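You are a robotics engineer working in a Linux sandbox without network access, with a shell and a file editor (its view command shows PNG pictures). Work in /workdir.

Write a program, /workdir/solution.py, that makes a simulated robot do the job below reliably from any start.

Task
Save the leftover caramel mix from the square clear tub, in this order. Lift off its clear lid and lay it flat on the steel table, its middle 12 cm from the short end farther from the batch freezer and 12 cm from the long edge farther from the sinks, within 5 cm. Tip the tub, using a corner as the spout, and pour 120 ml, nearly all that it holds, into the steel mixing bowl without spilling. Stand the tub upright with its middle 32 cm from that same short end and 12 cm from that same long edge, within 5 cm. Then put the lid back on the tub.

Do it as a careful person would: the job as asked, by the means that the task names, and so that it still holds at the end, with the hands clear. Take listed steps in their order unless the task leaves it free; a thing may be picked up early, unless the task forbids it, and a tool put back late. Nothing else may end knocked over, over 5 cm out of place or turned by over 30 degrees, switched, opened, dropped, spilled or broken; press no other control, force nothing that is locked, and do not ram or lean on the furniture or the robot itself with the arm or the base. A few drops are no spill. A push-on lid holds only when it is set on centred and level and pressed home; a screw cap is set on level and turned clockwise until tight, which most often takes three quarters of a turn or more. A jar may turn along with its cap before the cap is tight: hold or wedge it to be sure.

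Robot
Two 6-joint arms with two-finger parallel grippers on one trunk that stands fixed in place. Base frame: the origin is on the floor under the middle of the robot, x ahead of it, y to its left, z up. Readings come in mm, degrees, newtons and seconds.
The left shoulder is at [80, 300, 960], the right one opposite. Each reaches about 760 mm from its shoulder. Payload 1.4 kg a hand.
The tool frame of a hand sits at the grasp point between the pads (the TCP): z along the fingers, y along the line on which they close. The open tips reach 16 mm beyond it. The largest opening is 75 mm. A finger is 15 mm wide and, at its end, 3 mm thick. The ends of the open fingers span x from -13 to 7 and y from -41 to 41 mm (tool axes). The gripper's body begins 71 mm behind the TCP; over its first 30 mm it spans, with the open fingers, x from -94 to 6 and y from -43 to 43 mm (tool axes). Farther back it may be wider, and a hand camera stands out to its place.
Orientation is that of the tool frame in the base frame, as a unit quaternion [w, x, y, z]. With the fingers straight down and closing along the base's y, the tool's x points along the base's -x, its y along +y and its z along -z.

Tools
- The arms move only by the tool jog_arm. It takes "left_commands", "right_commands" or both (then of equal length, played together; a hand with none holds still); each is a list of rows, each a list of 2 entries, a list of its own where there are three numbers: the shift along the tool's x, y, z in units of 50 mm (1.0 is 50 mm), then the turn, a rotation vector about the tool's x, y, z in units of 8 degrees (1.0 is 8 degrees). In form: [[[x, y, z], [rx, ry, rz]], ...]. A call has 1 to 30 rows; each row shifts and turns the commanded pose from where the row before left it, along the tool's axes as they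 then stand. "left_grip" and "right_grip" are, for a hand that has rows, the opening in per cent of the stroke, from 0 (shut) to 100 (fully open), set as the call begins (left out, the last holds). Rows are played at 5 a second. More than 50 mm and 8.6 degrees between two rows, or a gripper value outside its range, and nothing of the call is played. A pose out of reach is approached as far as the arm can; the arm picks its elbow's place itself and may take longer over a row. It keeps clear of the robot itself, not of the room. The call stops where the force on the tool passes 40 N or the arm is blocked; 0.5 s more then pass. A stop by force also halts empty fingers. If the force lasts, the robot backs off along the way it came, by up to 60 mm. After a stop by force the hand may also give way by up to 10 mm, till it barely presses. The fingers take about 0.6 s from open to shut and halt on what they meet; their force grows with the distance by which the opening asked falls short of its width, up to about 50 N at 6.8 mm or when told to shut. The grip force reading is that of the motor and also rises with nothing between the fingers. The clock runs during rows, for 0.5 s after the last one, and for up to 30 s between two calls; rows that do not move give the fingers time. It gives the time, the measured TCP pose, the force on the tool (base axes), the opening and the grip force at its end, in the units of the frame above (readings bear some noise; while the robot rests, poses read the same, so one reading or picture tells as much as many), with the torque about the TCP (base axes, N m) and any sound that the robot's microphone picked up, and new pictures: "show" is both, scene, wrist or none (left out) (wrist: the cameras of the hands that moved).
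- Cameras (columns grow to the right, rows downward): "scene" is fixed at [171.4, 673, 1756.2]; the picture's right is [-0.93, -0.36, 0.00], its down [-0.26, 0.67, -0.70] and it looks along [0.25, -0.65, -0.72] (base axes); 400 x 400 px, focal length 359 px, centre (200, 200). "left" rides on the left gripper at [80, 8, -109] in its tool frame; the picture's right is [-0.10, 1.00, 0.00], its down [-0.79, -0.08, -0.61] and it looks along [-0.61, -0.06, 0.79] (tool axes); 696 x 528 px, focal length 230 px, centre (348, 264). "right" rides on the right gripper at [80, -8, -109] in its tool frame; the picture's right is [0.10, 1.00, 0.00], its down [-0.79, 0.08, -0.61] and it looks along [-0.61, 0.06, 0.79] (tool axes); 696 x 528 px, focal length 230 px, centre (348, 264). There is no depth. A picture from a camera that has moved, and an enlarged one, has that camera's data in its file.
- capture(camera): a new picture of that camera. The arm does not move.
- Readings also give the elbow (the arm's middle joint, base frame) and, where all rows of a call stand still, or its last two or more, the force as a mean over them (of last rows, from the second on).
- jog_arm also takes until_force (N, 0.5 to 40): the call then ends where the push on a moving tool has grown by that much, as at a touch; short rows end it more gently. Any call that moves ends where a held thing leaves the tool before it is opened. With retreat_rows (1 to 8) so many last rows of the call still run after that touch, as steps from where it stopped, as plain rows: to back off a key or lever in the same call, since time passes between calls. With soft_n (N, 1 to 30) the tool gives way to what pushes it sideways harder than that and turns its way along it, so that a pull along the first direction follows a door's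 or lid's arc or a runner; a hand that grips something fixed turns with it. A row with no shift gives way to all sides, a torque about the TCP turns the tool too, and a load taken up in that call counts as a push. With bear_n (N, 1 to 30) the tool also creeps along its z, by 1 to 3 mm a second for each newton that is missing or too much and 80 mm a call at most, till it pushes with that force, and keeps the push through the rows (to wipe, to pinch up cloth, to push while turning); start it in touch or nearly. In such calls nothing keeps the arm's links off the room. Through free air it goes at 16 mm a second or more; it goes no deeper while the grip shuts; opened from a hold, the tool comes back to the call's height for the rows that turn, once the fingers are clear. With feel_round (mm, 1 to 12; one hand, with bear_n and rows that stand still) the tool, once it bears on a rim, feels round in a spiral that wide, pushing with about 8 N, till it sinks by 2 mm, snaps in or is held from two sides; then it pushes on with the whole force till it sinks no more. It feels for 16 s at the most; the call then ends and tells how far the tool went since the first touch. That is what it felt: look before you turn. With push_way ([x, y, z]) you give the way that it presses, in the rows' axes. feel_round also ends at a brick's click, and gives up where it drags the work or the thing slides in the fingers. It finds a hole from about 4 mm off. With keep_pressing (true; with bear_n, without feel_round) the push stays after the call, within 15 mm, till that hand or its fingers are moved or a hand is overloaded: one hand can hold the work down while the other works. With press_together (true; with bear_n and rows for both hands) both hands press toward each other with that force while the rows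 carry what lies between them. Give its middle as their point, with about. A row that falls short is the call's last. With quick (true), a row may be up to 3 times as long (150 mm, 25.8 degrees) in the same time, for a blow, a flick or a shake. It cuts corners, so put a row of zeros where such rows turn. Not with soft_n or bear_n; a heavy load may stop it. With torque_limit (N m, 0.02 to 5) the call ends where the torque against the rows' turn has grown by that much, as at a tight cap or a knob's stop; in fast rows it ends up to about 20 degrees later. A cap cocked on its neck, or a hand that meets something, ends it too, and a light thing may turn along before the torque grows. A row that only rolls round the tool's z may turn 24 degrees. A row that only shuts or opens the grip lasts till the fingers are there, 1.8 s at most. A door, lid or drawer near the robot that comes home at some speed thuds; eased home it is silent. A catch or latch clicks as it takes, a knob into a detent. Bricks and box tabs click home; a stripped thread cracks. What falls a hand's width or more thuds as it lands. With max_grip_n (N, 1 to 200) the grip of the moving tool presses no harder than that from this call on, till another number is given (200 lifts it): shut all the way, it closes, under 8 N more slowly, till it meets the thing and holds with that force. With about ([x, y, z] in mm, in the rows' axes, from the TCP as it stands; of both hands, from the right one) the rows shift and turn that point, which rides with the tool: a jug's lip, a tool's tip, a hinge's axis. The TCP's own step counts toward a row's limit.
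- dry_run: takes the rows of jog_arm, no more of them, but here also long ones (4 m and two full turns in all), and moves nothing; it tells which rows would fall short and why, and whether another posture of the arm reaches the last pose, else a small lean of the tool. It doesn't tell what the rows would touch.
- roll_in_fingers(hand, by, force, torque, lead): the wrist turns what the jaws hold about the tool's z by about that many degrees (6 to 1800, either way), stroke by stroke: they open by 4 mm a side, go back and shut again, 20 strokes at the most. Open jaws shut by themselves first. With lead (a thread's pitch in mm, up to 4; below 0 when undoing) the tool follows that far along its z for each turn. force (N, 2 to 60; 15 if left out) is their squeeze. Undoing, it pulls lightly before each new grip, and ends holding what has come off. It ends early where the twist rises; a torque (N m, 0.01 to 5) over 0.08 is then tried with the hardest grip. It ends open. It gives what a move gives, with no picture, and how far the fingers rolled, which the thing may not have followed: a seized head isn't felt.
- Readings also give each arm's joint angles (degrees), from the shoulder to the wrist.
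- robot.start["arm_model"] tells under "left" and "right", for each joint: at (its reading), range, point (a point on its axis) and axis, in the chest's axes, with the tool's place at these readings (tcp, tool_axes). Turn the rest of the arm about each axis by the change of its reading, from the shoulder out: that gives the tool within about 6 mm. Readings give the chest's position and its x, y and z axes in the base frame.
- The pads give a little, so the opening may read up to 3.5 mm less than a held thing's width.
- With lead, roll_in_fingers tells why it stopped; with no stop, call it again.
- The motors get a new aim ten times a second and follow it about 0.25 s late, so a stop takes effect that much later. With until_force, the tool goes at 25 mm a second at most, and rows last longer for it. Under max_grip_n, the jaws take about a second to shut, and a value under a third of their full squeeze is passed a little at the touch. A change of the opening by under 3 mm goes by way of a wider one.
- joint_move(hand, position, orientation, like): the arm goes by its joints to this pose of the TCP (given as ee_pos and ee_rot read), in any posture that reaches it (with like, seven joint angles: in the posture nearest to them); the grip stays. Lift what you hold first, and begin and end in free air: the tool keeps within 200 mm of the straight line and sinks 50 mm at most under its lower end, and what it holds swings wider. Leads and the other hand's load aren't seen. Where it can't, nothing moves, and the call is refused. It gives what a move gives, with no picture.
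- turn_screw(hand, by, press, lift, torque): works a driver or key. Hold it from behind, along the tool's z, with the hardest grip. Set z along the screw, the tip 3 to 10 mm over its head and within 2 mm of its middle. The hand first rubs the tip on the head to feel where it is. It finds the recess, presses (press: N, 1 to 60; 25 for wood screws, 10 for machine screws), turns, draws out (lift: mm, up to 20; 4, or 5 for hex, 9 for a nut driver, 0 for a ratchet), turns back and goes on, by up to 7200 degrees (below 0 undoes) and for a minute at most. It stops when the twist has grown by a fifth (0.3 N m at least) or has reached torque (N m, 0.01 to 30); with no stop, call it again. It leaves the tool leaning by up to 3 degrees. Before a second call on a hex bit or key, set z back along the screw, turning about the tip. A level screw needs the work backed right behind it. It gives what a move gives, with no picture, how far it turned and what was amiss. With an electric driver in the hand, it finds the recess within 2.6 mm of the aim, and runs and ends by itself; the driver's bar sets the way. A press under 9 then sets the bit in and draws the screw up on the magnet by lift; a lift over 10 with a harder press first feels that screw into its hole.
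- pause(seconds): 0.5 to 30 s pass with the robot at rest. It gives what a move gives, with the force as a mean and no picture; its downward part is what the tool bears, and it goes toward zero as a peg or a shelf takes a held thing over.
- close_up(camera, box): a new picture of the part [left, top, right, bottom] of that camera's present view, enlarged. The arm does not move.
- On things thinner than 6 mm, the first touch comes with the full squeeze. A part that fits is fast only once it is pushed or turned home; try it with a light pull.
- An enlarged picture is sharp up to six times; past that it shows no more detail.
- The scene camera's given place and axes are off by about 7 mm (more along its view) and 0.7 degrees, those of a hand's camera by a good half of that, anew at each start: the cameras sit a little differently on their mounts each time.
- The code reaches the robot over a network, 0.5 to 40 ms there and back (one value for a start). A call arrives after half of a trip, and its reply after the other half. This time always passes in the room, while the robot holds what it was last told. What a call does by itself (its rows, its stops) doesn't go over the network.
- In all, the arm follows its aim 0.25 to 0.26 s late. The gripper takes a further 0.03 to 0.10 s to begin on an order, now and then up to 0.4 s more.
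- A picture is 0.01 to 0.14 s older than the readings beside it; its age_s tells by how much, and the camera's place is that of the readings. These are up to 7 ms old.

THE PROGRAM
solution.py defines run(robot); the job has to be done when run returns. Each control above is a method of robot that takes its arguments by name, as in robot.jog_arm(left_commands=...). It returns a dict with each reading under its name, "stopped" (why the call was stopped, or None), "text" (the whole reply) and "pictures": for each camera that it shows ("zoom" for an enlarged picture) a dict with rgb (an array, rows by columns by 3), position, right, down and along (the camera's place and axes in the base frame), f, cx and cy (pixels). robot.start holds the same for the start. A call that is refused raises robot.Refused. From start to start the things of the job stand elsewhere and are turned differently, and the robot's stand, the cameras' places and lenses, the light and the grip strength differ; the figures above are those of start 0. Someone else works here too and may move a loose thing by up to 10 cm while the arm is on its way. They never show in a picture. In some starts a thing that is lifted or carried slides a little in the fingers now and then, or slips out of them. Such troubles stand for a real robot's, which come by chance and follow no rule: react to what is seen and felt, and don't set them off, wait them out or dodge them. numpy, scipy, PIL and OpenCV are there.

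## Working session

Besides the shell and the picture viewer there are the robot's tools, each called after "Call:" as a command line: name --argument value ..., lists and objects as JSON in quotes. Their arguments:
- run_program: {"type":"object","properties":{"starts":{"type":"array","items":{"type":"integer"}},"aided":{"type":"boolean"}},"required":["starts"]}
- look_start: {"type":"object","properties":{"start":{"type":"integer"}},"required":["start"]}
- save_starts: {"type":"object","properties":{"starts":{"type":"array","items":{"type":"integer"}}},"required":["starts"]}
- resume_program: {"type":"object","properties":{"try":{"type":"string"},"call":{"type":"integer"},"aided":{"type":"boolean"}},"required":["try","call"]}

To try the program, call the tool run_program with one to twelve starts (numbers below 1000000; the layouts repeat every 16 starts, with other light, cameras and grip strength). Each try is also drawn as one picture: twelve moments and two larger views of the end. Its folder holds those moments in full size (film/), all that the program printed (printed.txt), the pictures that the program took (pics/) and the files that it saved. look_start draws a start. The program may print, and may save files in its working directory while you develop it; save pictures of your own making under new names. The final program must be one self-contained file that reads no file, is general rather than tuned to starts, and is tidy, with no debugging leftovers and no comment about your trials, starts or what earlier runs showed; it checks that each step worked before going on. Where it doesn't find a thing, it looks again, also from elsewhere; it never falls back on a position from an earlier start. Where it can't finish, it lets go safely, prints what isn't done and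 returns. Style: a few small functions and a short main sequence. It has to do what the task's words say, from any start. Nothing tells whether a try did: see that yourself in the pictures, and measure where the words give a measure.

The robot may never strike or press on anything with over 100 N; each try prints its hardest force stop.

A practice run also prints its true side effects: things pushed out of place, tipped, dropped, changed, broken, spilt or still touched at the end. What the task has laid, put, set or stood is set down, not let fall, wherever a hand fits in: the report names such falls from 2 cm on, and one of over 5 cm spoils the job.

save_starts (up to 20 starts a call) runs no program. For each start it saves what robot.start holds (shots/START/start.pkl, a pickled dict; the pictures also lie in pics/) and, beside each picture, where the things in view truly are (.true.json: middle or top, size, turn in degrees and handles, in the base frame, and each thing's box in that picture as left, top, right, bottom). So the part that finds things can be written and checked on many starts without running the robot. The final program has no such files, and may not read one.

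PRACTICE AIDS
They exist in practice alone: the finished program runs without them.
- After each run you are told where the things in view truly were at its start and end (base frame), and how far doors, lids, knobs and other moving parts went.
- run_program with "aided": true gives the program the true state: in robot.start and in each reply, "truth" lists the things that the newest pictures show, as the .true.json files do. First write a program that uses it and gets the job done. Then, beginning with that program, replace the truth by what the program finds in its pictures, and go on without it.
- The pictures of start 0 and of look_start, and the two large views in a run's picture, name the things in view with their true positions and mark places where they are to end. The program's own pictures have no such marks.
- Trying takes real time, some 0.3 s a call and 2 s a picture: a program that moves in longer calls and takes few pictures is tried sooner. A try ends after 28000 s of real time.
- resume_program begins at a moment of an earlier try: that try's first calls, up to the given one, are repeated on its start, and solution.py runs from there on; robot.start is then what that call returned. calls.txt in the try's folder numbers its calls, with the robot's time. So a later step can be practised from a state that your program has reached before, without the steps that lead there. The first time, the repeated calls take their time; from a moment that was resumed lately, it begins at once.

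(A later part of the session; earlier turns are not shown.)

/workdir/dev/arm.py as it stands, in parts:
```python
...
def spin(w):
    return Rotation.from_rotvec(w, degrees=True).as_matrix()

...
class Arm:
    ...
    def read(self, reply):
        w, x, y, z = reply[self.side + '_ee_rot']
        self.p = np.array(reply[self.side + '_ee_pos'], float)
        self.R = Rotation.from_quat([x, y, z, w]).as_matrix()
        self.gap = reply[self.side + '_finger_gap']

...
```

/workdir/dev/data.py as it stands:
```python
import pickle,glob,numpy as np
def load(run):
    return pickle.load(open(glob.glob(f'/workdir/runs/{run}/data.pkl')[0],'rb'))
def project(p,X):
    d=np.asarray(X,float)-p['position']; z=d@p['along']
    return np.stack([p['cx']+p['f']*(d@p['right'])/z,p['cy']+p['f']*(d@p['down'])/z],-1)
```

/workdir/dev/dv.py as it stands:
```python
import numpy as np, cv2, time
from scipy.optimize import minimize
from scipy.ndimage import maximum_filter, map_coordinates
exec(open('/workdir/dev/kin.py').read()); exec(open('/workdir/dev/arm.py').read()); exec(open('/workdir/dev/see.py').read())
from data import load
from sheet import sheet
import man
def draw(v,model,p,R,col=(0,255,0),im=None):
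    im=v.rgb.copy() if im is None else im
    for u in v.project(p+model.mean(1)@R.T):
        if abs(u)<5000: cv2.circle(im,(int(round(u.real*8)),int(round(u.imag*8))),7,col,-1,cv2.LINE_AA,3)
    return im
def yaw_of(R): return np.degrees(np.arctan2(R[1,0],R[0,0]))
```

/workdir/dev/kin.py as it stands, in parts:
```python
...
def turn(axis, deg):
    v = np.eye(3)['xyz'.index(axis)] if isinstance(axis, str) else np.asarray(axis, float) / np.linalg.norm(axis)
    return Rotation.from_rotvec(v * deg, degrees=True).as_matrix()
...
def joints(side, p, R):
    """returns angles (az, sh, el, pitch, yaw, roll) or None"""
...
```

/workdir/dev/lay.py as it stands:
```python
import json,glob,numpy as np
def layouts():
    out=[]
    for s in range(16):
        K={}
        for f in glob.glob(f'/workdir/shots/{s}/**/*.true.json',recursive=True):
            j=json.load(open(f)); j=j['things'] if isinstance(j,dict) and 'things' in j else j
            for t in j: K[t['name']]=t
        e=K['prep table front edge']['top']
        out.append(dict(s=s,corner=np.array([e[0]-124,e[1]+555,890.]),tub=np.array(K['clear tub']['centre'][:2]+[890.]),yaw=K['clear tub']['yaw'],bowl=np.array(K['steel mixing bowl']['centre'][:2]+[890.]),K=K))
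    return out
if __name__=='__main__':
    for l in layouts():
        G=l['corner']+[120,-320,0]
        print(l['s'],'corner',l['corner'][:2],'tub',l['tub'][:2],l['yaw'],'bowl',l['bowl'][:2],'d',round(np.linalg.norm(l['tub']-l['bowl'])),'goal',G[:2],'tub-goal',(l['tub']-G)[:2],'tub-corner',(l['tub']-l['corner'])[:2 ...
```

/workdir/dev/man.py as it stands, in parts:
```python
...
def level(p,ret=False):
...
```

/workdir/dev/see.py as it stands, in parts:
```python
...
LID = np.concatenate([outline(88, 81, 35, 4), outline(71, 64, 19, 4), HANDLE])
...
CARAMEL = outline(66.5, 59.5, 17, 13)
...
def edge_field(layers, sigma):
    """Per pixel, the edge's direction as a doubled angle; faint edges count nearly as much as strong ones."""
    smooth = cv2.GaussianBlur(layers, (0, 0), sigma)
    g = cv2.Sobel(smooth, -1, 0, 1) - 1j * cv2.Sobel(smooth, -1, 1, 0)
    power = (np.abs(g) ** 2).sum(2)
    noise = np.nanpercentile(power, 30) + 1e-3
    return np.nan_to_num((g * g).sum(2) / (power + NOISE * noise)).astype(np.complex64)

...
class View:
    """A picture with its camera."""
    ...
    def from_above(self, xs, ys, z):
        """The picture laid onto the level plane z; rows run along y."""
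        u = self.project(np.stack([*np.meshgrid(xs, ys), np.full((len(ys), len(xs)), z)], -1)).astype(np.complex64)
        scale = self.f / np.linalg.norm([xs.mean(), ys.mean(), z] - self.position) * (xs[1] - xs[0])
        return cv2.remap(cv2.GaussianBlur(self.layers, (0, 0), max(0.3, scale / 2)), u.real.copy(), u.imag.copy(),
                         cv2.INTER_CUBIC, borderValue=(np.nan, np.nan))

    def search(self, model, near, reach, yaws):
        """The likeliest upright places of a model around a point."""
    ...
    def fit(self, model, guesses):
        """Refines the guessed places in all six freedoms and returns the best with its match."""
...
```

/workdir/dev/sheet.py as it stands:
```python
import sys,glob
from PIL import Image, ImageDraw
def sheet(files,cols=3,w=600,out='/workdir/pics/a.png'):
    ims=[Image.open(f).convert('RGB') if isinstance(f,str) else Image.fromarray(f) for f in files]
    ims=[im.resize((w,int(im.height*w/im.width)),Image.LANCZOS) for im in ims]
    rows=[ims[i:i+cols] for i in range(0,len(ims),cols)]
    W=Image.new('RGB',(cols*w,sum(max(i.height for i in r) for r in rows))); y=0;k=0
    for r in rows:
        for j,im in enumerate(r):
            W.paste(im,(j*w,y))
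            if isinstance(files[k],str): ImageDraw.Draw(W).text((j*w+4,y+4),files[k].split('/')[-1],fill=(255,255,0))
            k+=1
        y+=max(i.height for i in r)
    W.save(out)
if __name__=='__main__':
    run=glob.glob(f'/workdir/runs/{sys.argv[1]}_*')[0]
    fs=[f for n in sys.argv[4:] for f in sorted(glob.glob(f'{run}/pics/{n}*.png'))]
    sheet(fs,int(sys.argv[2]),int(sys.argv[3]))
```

View /workdir/pics/a.png

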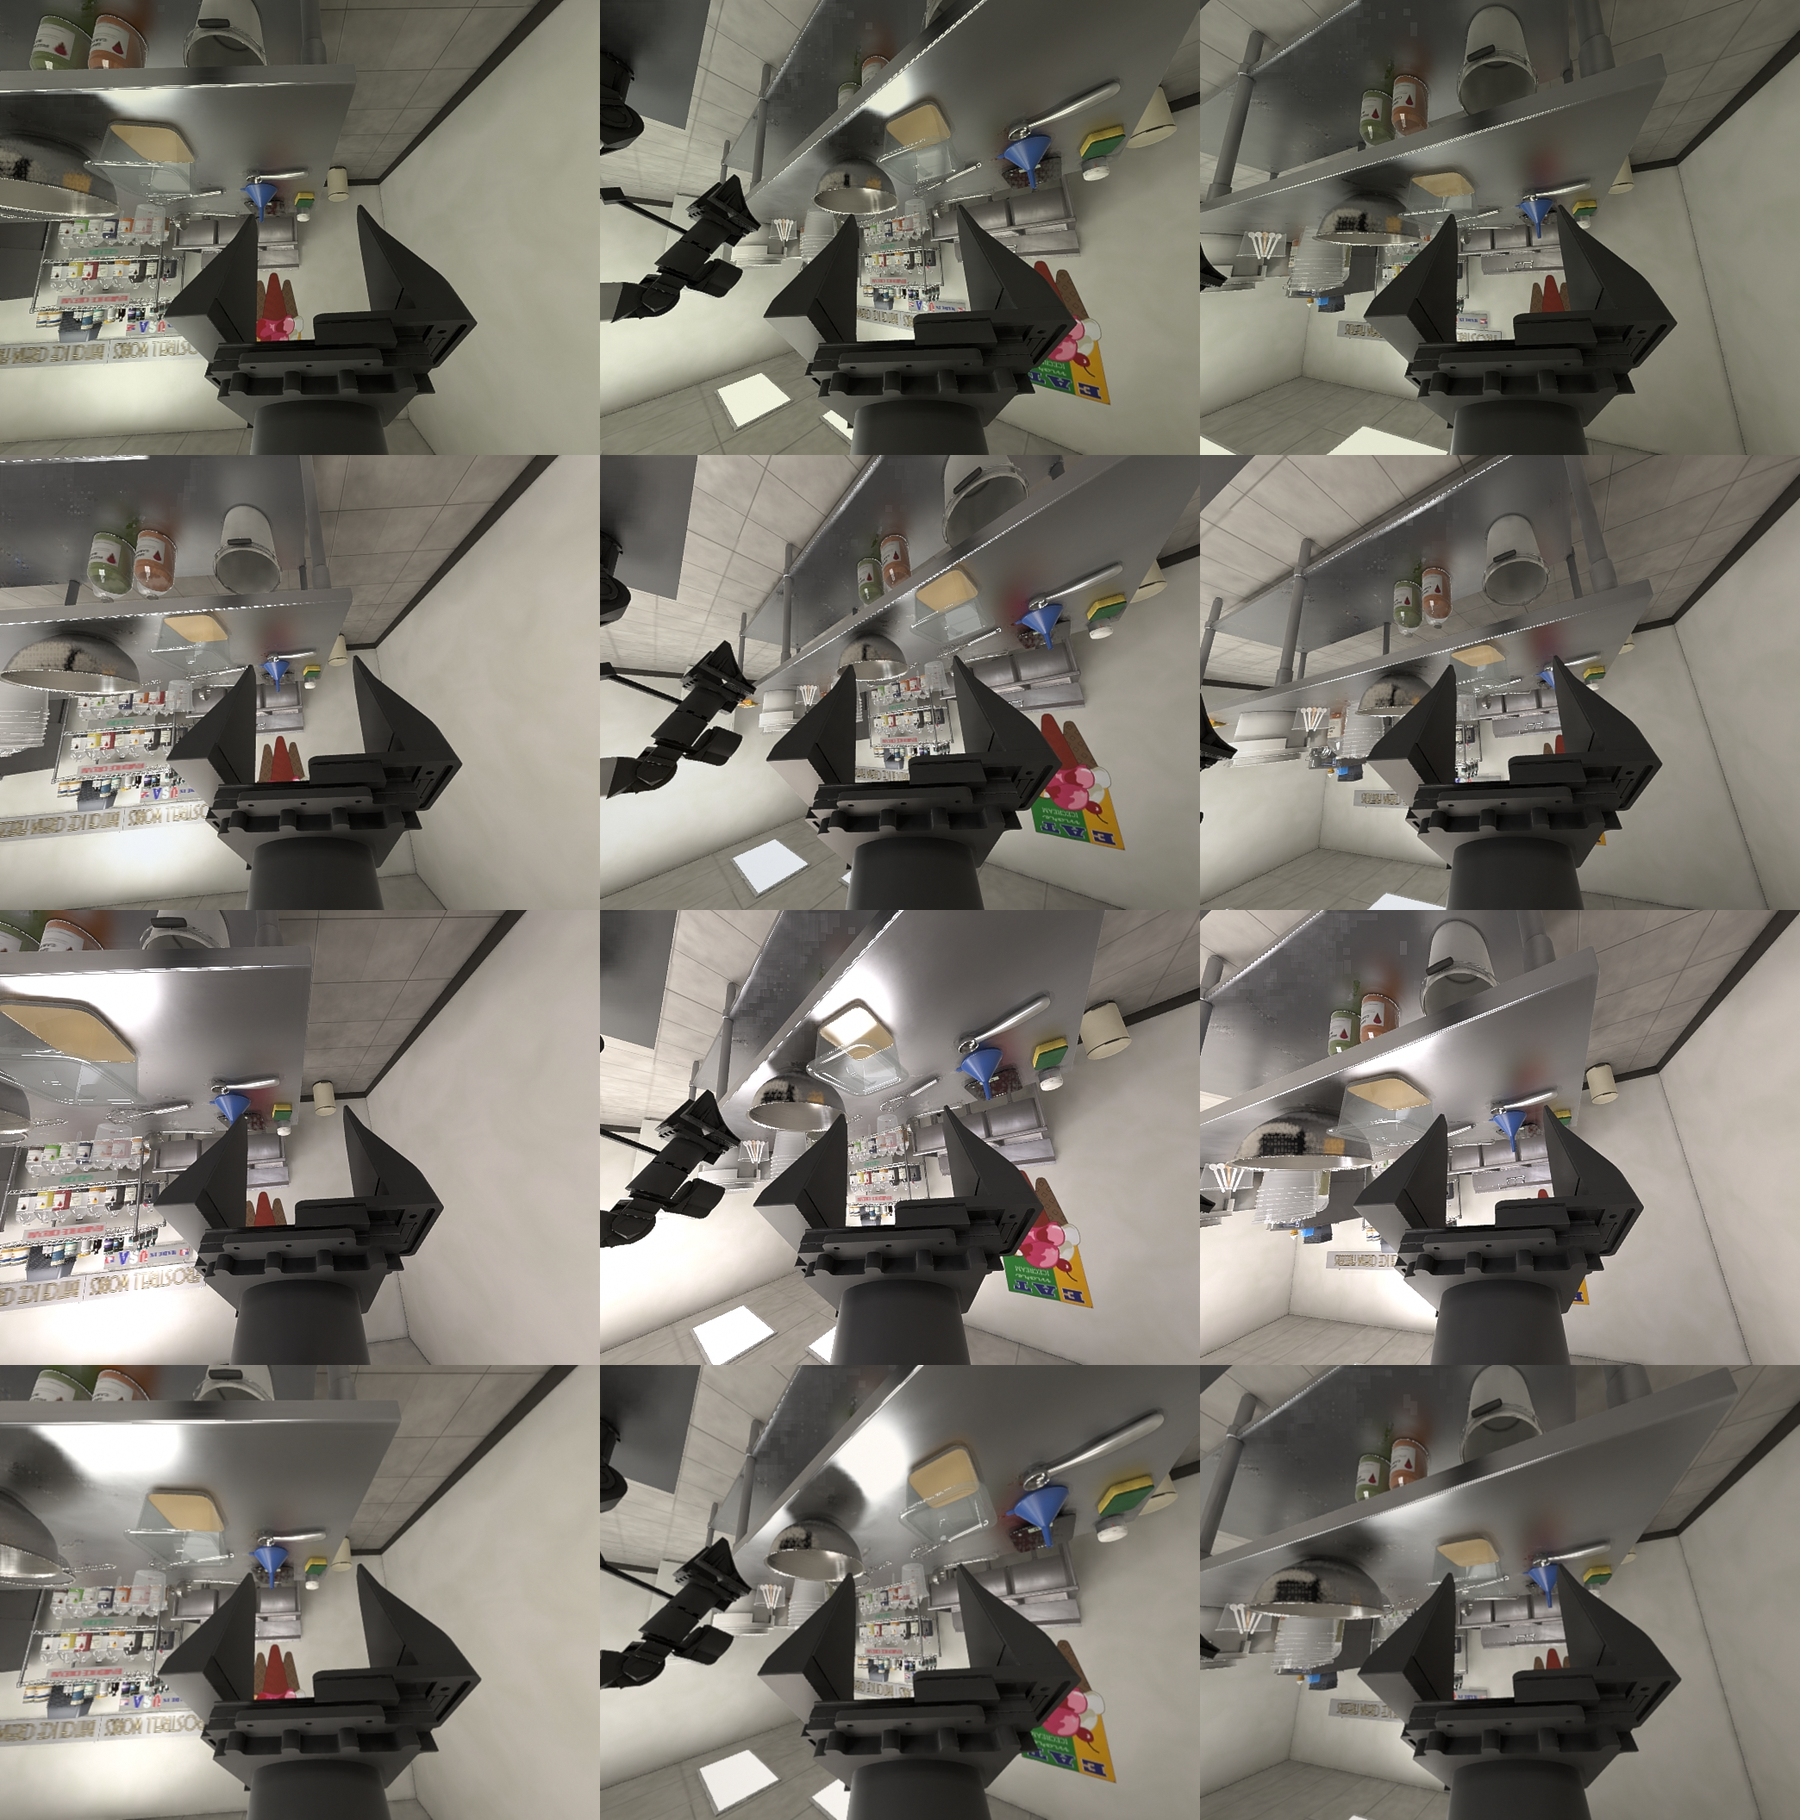

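```bash
cd /workdir/dev; cat > t5.py <<'E'
from dv import *
from lay import layouts
import matplotlib; matplotlib.use('Agg'); import matplotlib.pyplot as plt
np.seterr(all='ignore')
LY=layouts(); fig,ax=plt.subplots(12,2,figsize=(16,18))
for k,s in enumerate([0,1,2,3,4,6,7,8,9,13,14,15]):
    D=load(f'016_start{s}'); l=LY[s]
    az=[joints('left',*d['arm'])[0] for d in D]
    W=[turn('z',-a)@man.level(d['pic'])[0] for a,d in zip(az,D)]; w=np.mean(W[:2],0); V=[]
    for a,d in zip(az,D):
        v=View(d['pic']); dR=spin(turn('z',a)@w); P=d['arm'][0]; v.position=P+dR@(v.position-P); v.axes=dR@v.axes; V.append(v)
    M=np.r_[LID+[0,0,97],CARAMEL]; t0=time.time()
    f=V[1].fit(M,V[1].search(M,np.array([530,20,890.]),220,np.arange(0,180,4))); sc,p,R=f[0]
    print(s,*W,np.round([x[0] for x in f],2).tolist(),p-l['tub'],round((yaw_of(R)-l['yaw']+90)%180-90,1),round(time.time()-t0,1))
    xs,ys=np.arange(200,1000,2.),np.arange(-200,700,2.)
    for v in V:
        im=v.from_above(xs,ys,890); F=edge_field(im,1.0); ok=~np.isnan(im[...,0])
        r=(ys>-100)&(ys<330); c=(xs>l['corner'][0]+20)&(xs<l['corner'][0]+400)
        ax[k,0].plot(xs-l['corner'][0],-F.real[r].sum(0)/np.maximum(ok[r].sum(0),60)); ax[k,1].plot(ys-l['corner'][1],F.real[:,c].sum(1)/np.maximum(ok[:,c].sum(1),60))
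    ax[k,0].set_xlim(-150,250); ax[k,1].set_xlim(-300,200); ax[k,0].set_ylim(0,1); ax[k,1].set_ylim(0,1); ax[k,0].grid(); ax[k,1].grid()
plt.tight_layout(); plt.savefig('/workdir/pics/a.png',dpi=90)
E
python t5.py
```

```text
Traceback (most recent call last):
  File "/workdir/dev/t5.py", line 3, in <module>
    import matplotlib; matplotlib.use('Agg'); import matplotlib.pyplot as plt
    ^^^^^^^^^^^^^^^^^
ModuleNotFoundError: No module named 'matplotlib'
```

View /workdir/pics/a.png

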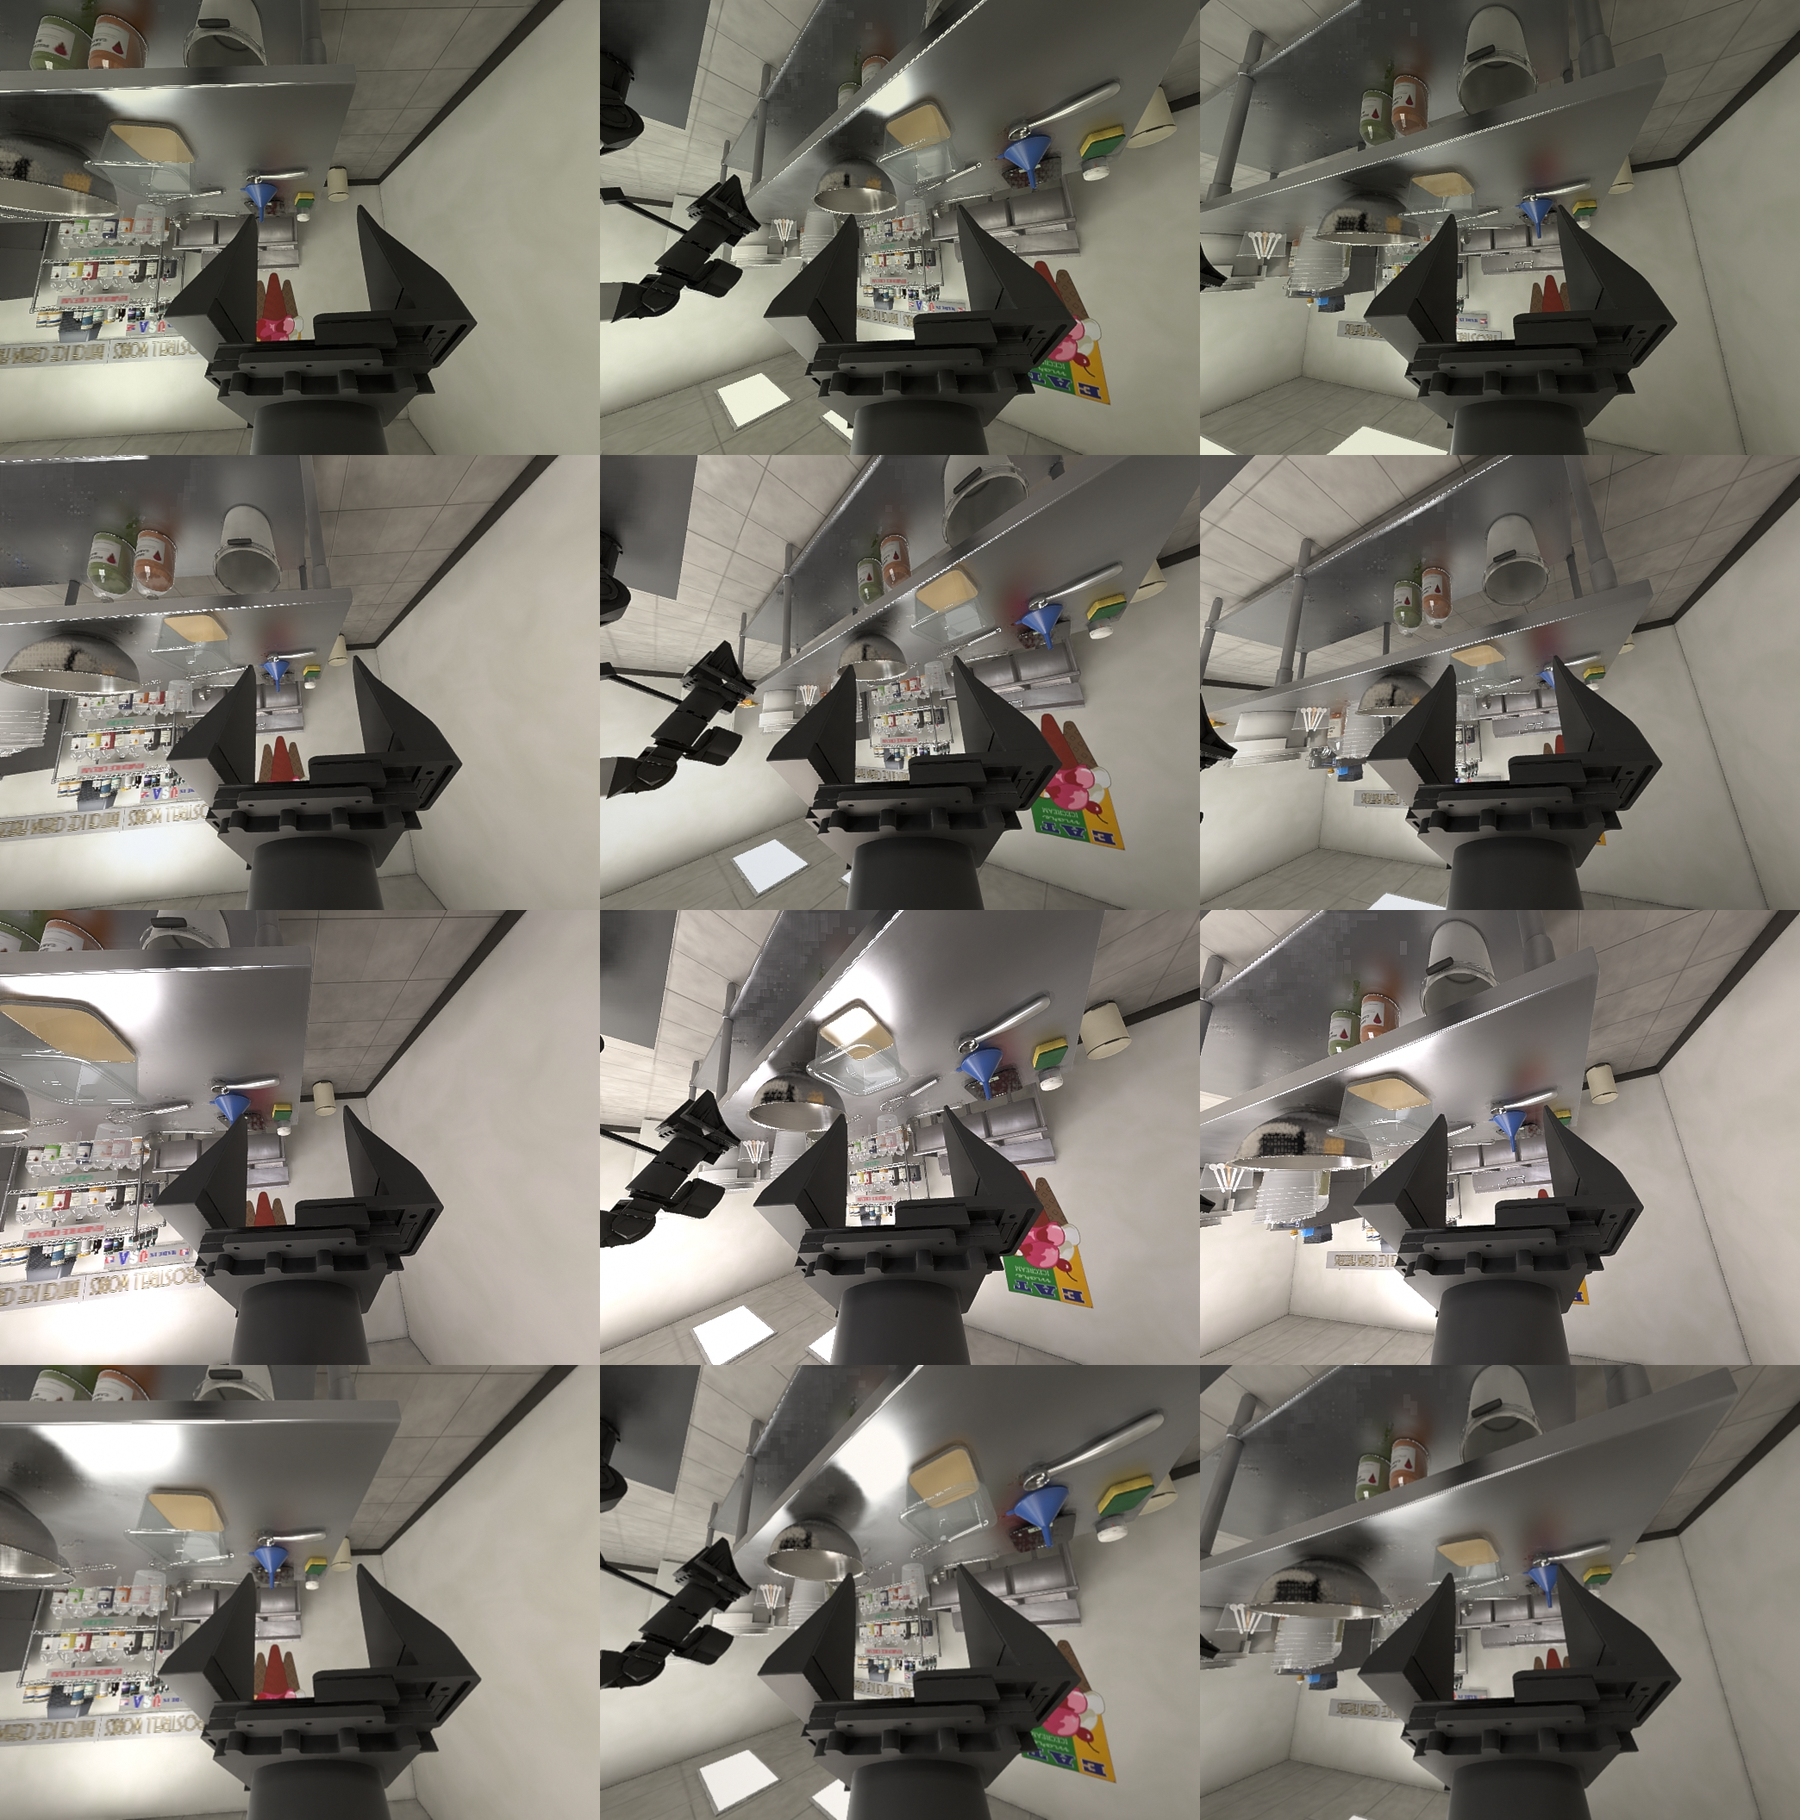

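```bash
cd /workdir/dev; cat >> dv.py <<'E'
np.seterr(all='ignore')
def plot(curves,xl,W=700,H=110):
    im=np.full((H,W,3),255,np.uint8); X=lambda x:(np.asarray(x)-xl[0])/(xl[1]-xl[0])*W
    cv2.line(im,(int(X(0)),0),(int(X(0)),H),(180,180,180)); cv2.line(im,(0,H//2),(W,H//2),(200,200,200)); cv2.line(im,(0,H-1),(W,H-1),(0,0,0))
    for (x,y),c in zip(curves,[(220,0,0),(0,150,0),(0,0,220),(0,0,0)]):
        cv2.polylines(im,[np.c_[X(x),H*(1-np.asarray(y))].astype(np.int32)],False,c,1,cv2.LINE_AA)
    return im
E
python - <<'E'
s=open('/workdir/dev/t5.py').read()
s=s.replace("import matplotlib; matplotlib.use('Agg'); import matplotlib.pyplot as plt\n","").replace("fig,ax=plt.subplots(12,2,figsize=(16,18))","ims=[]")
s=s.replace("    for v in V:\n","    c1,c2=[],[]\n    for v in V:\n").replace("ax[k,0].plot(xs-l['corner'][0],-F.real[r].sum(0)/np.maximum(ok[r].sum(0),60)); ax[k,1].plot(ys-l['corner'][1],F.real[:,c].sum(1)/np.maximum(ok[:,c].sum(1),60))","c1.append((xs-l['corner'][0],-F.real[r].sum(0)/np.maximum(ok[r].sum(0),60))); c2.append((ys-l['corner'][1],F.real[:,c].sum(1)/np.maximum(ok[:,c].sum(1),60)))")
s=s[:s.index("    ax[k,0].set_xlim")]+"    ims+=[plot(c1,(-150,250)),plot(c2,(-300,200))]\nsheet(ims,2,700)\n"
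open('/workdir/dev/t5.py','w').write(s)
E
python t5.py
```

```text
0 [-1.3 -0.9 -0.2] [-0.6 -0.2 -0.3] [-1.  -0.6 -0.5] [0.59, 0.59, 0.56, 0.44] [9.9 2.6 2.6] 0.4 1.7
1 [ 1.4  1.  -0.9] [ 2.   1.5 -0.9] [ 1.8  1.3 -1.2] [0.66, 0.66, 0.66, 0.5] [ 1.8 -4.   7.6] -2.6 1.7
2 [-1.8 -6.5 -1.9] [-2.1 -5.7 -2. ] [-2.  -5.7 -2.2] [0.51, 0.49, 0.48, 0.42] [  9.6  12.3 -14.1] -0.0 1.4
3 [-2.7 -1.6  1.6] [-2.3 -1.1  1.6] [-2.3 -1.5  1.7] [0.51, 0.51, 0.45, 0.41] [4.7 2.5 1.1] -1.1 1.4
4 [-1.  -3.9 -0.7] [-1.  -3.3 -0.8] [-1.  -3.5 -0.9] [0.53, 0.53, 0.43, 0.38] [ 5.7  9.8 -4.5] -1.5 1.4
6 [1.9 0.7 1.5] [2.4 1.3 1.4] [2.4 1.  1.1] [0.65, 0.65, 0.65, 0.58] [  0.4 -14.6  -4.7] -0.3 1.4
7 [ 0.1  1.4 -1.1] [ 0.4  1.9 -0.9] [ 0.3  1.6 -1.2] [0.53, 0.53, 0.39, 0.35] [-1.2 -3.8  9.4] -0.4 1.4
8 [-0.4 -3.7  0.6] [-0.3 -3.2  0.5] [-0.4 -3.5  0.3] [0.42, 0.42, 0.41, 0.37] [ 15.6   3.1 -11.6] 88.8 1.4
9 [ 0.6 -4.4  1.3] [ 0.8 -4.   1.3] [ 0.8 -4.2  1.3] [0.42, 0.41, 0.38, 0.35] [-0.1  8.4 -8.6] -0.3 1.3
13 [-1.3  1.   0.5] [-0.4  1.7  0.6] [-0.6  1.4  0.4] [0.49, 0.49, 0.49, 0.48] [0.6 2.3 6.5] 1.8 1.5
14 [-3.1  3.5  2.3] [-2.6  3.7  2.2] [-3.   3.7  1.9] [0.6, 0.59, 0.59, 0.53] [  4.8 -14.9   6.7] 0.4 1.5
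15 [-0.3  0.4 -1.6] [ 0.1  0.9 -1.7] [-0.1  0.7 -1.9] [0.47, 0.47, 0.47, 0.45] [ 21.5 -11.8  -8.5] -87.9 1.6
```

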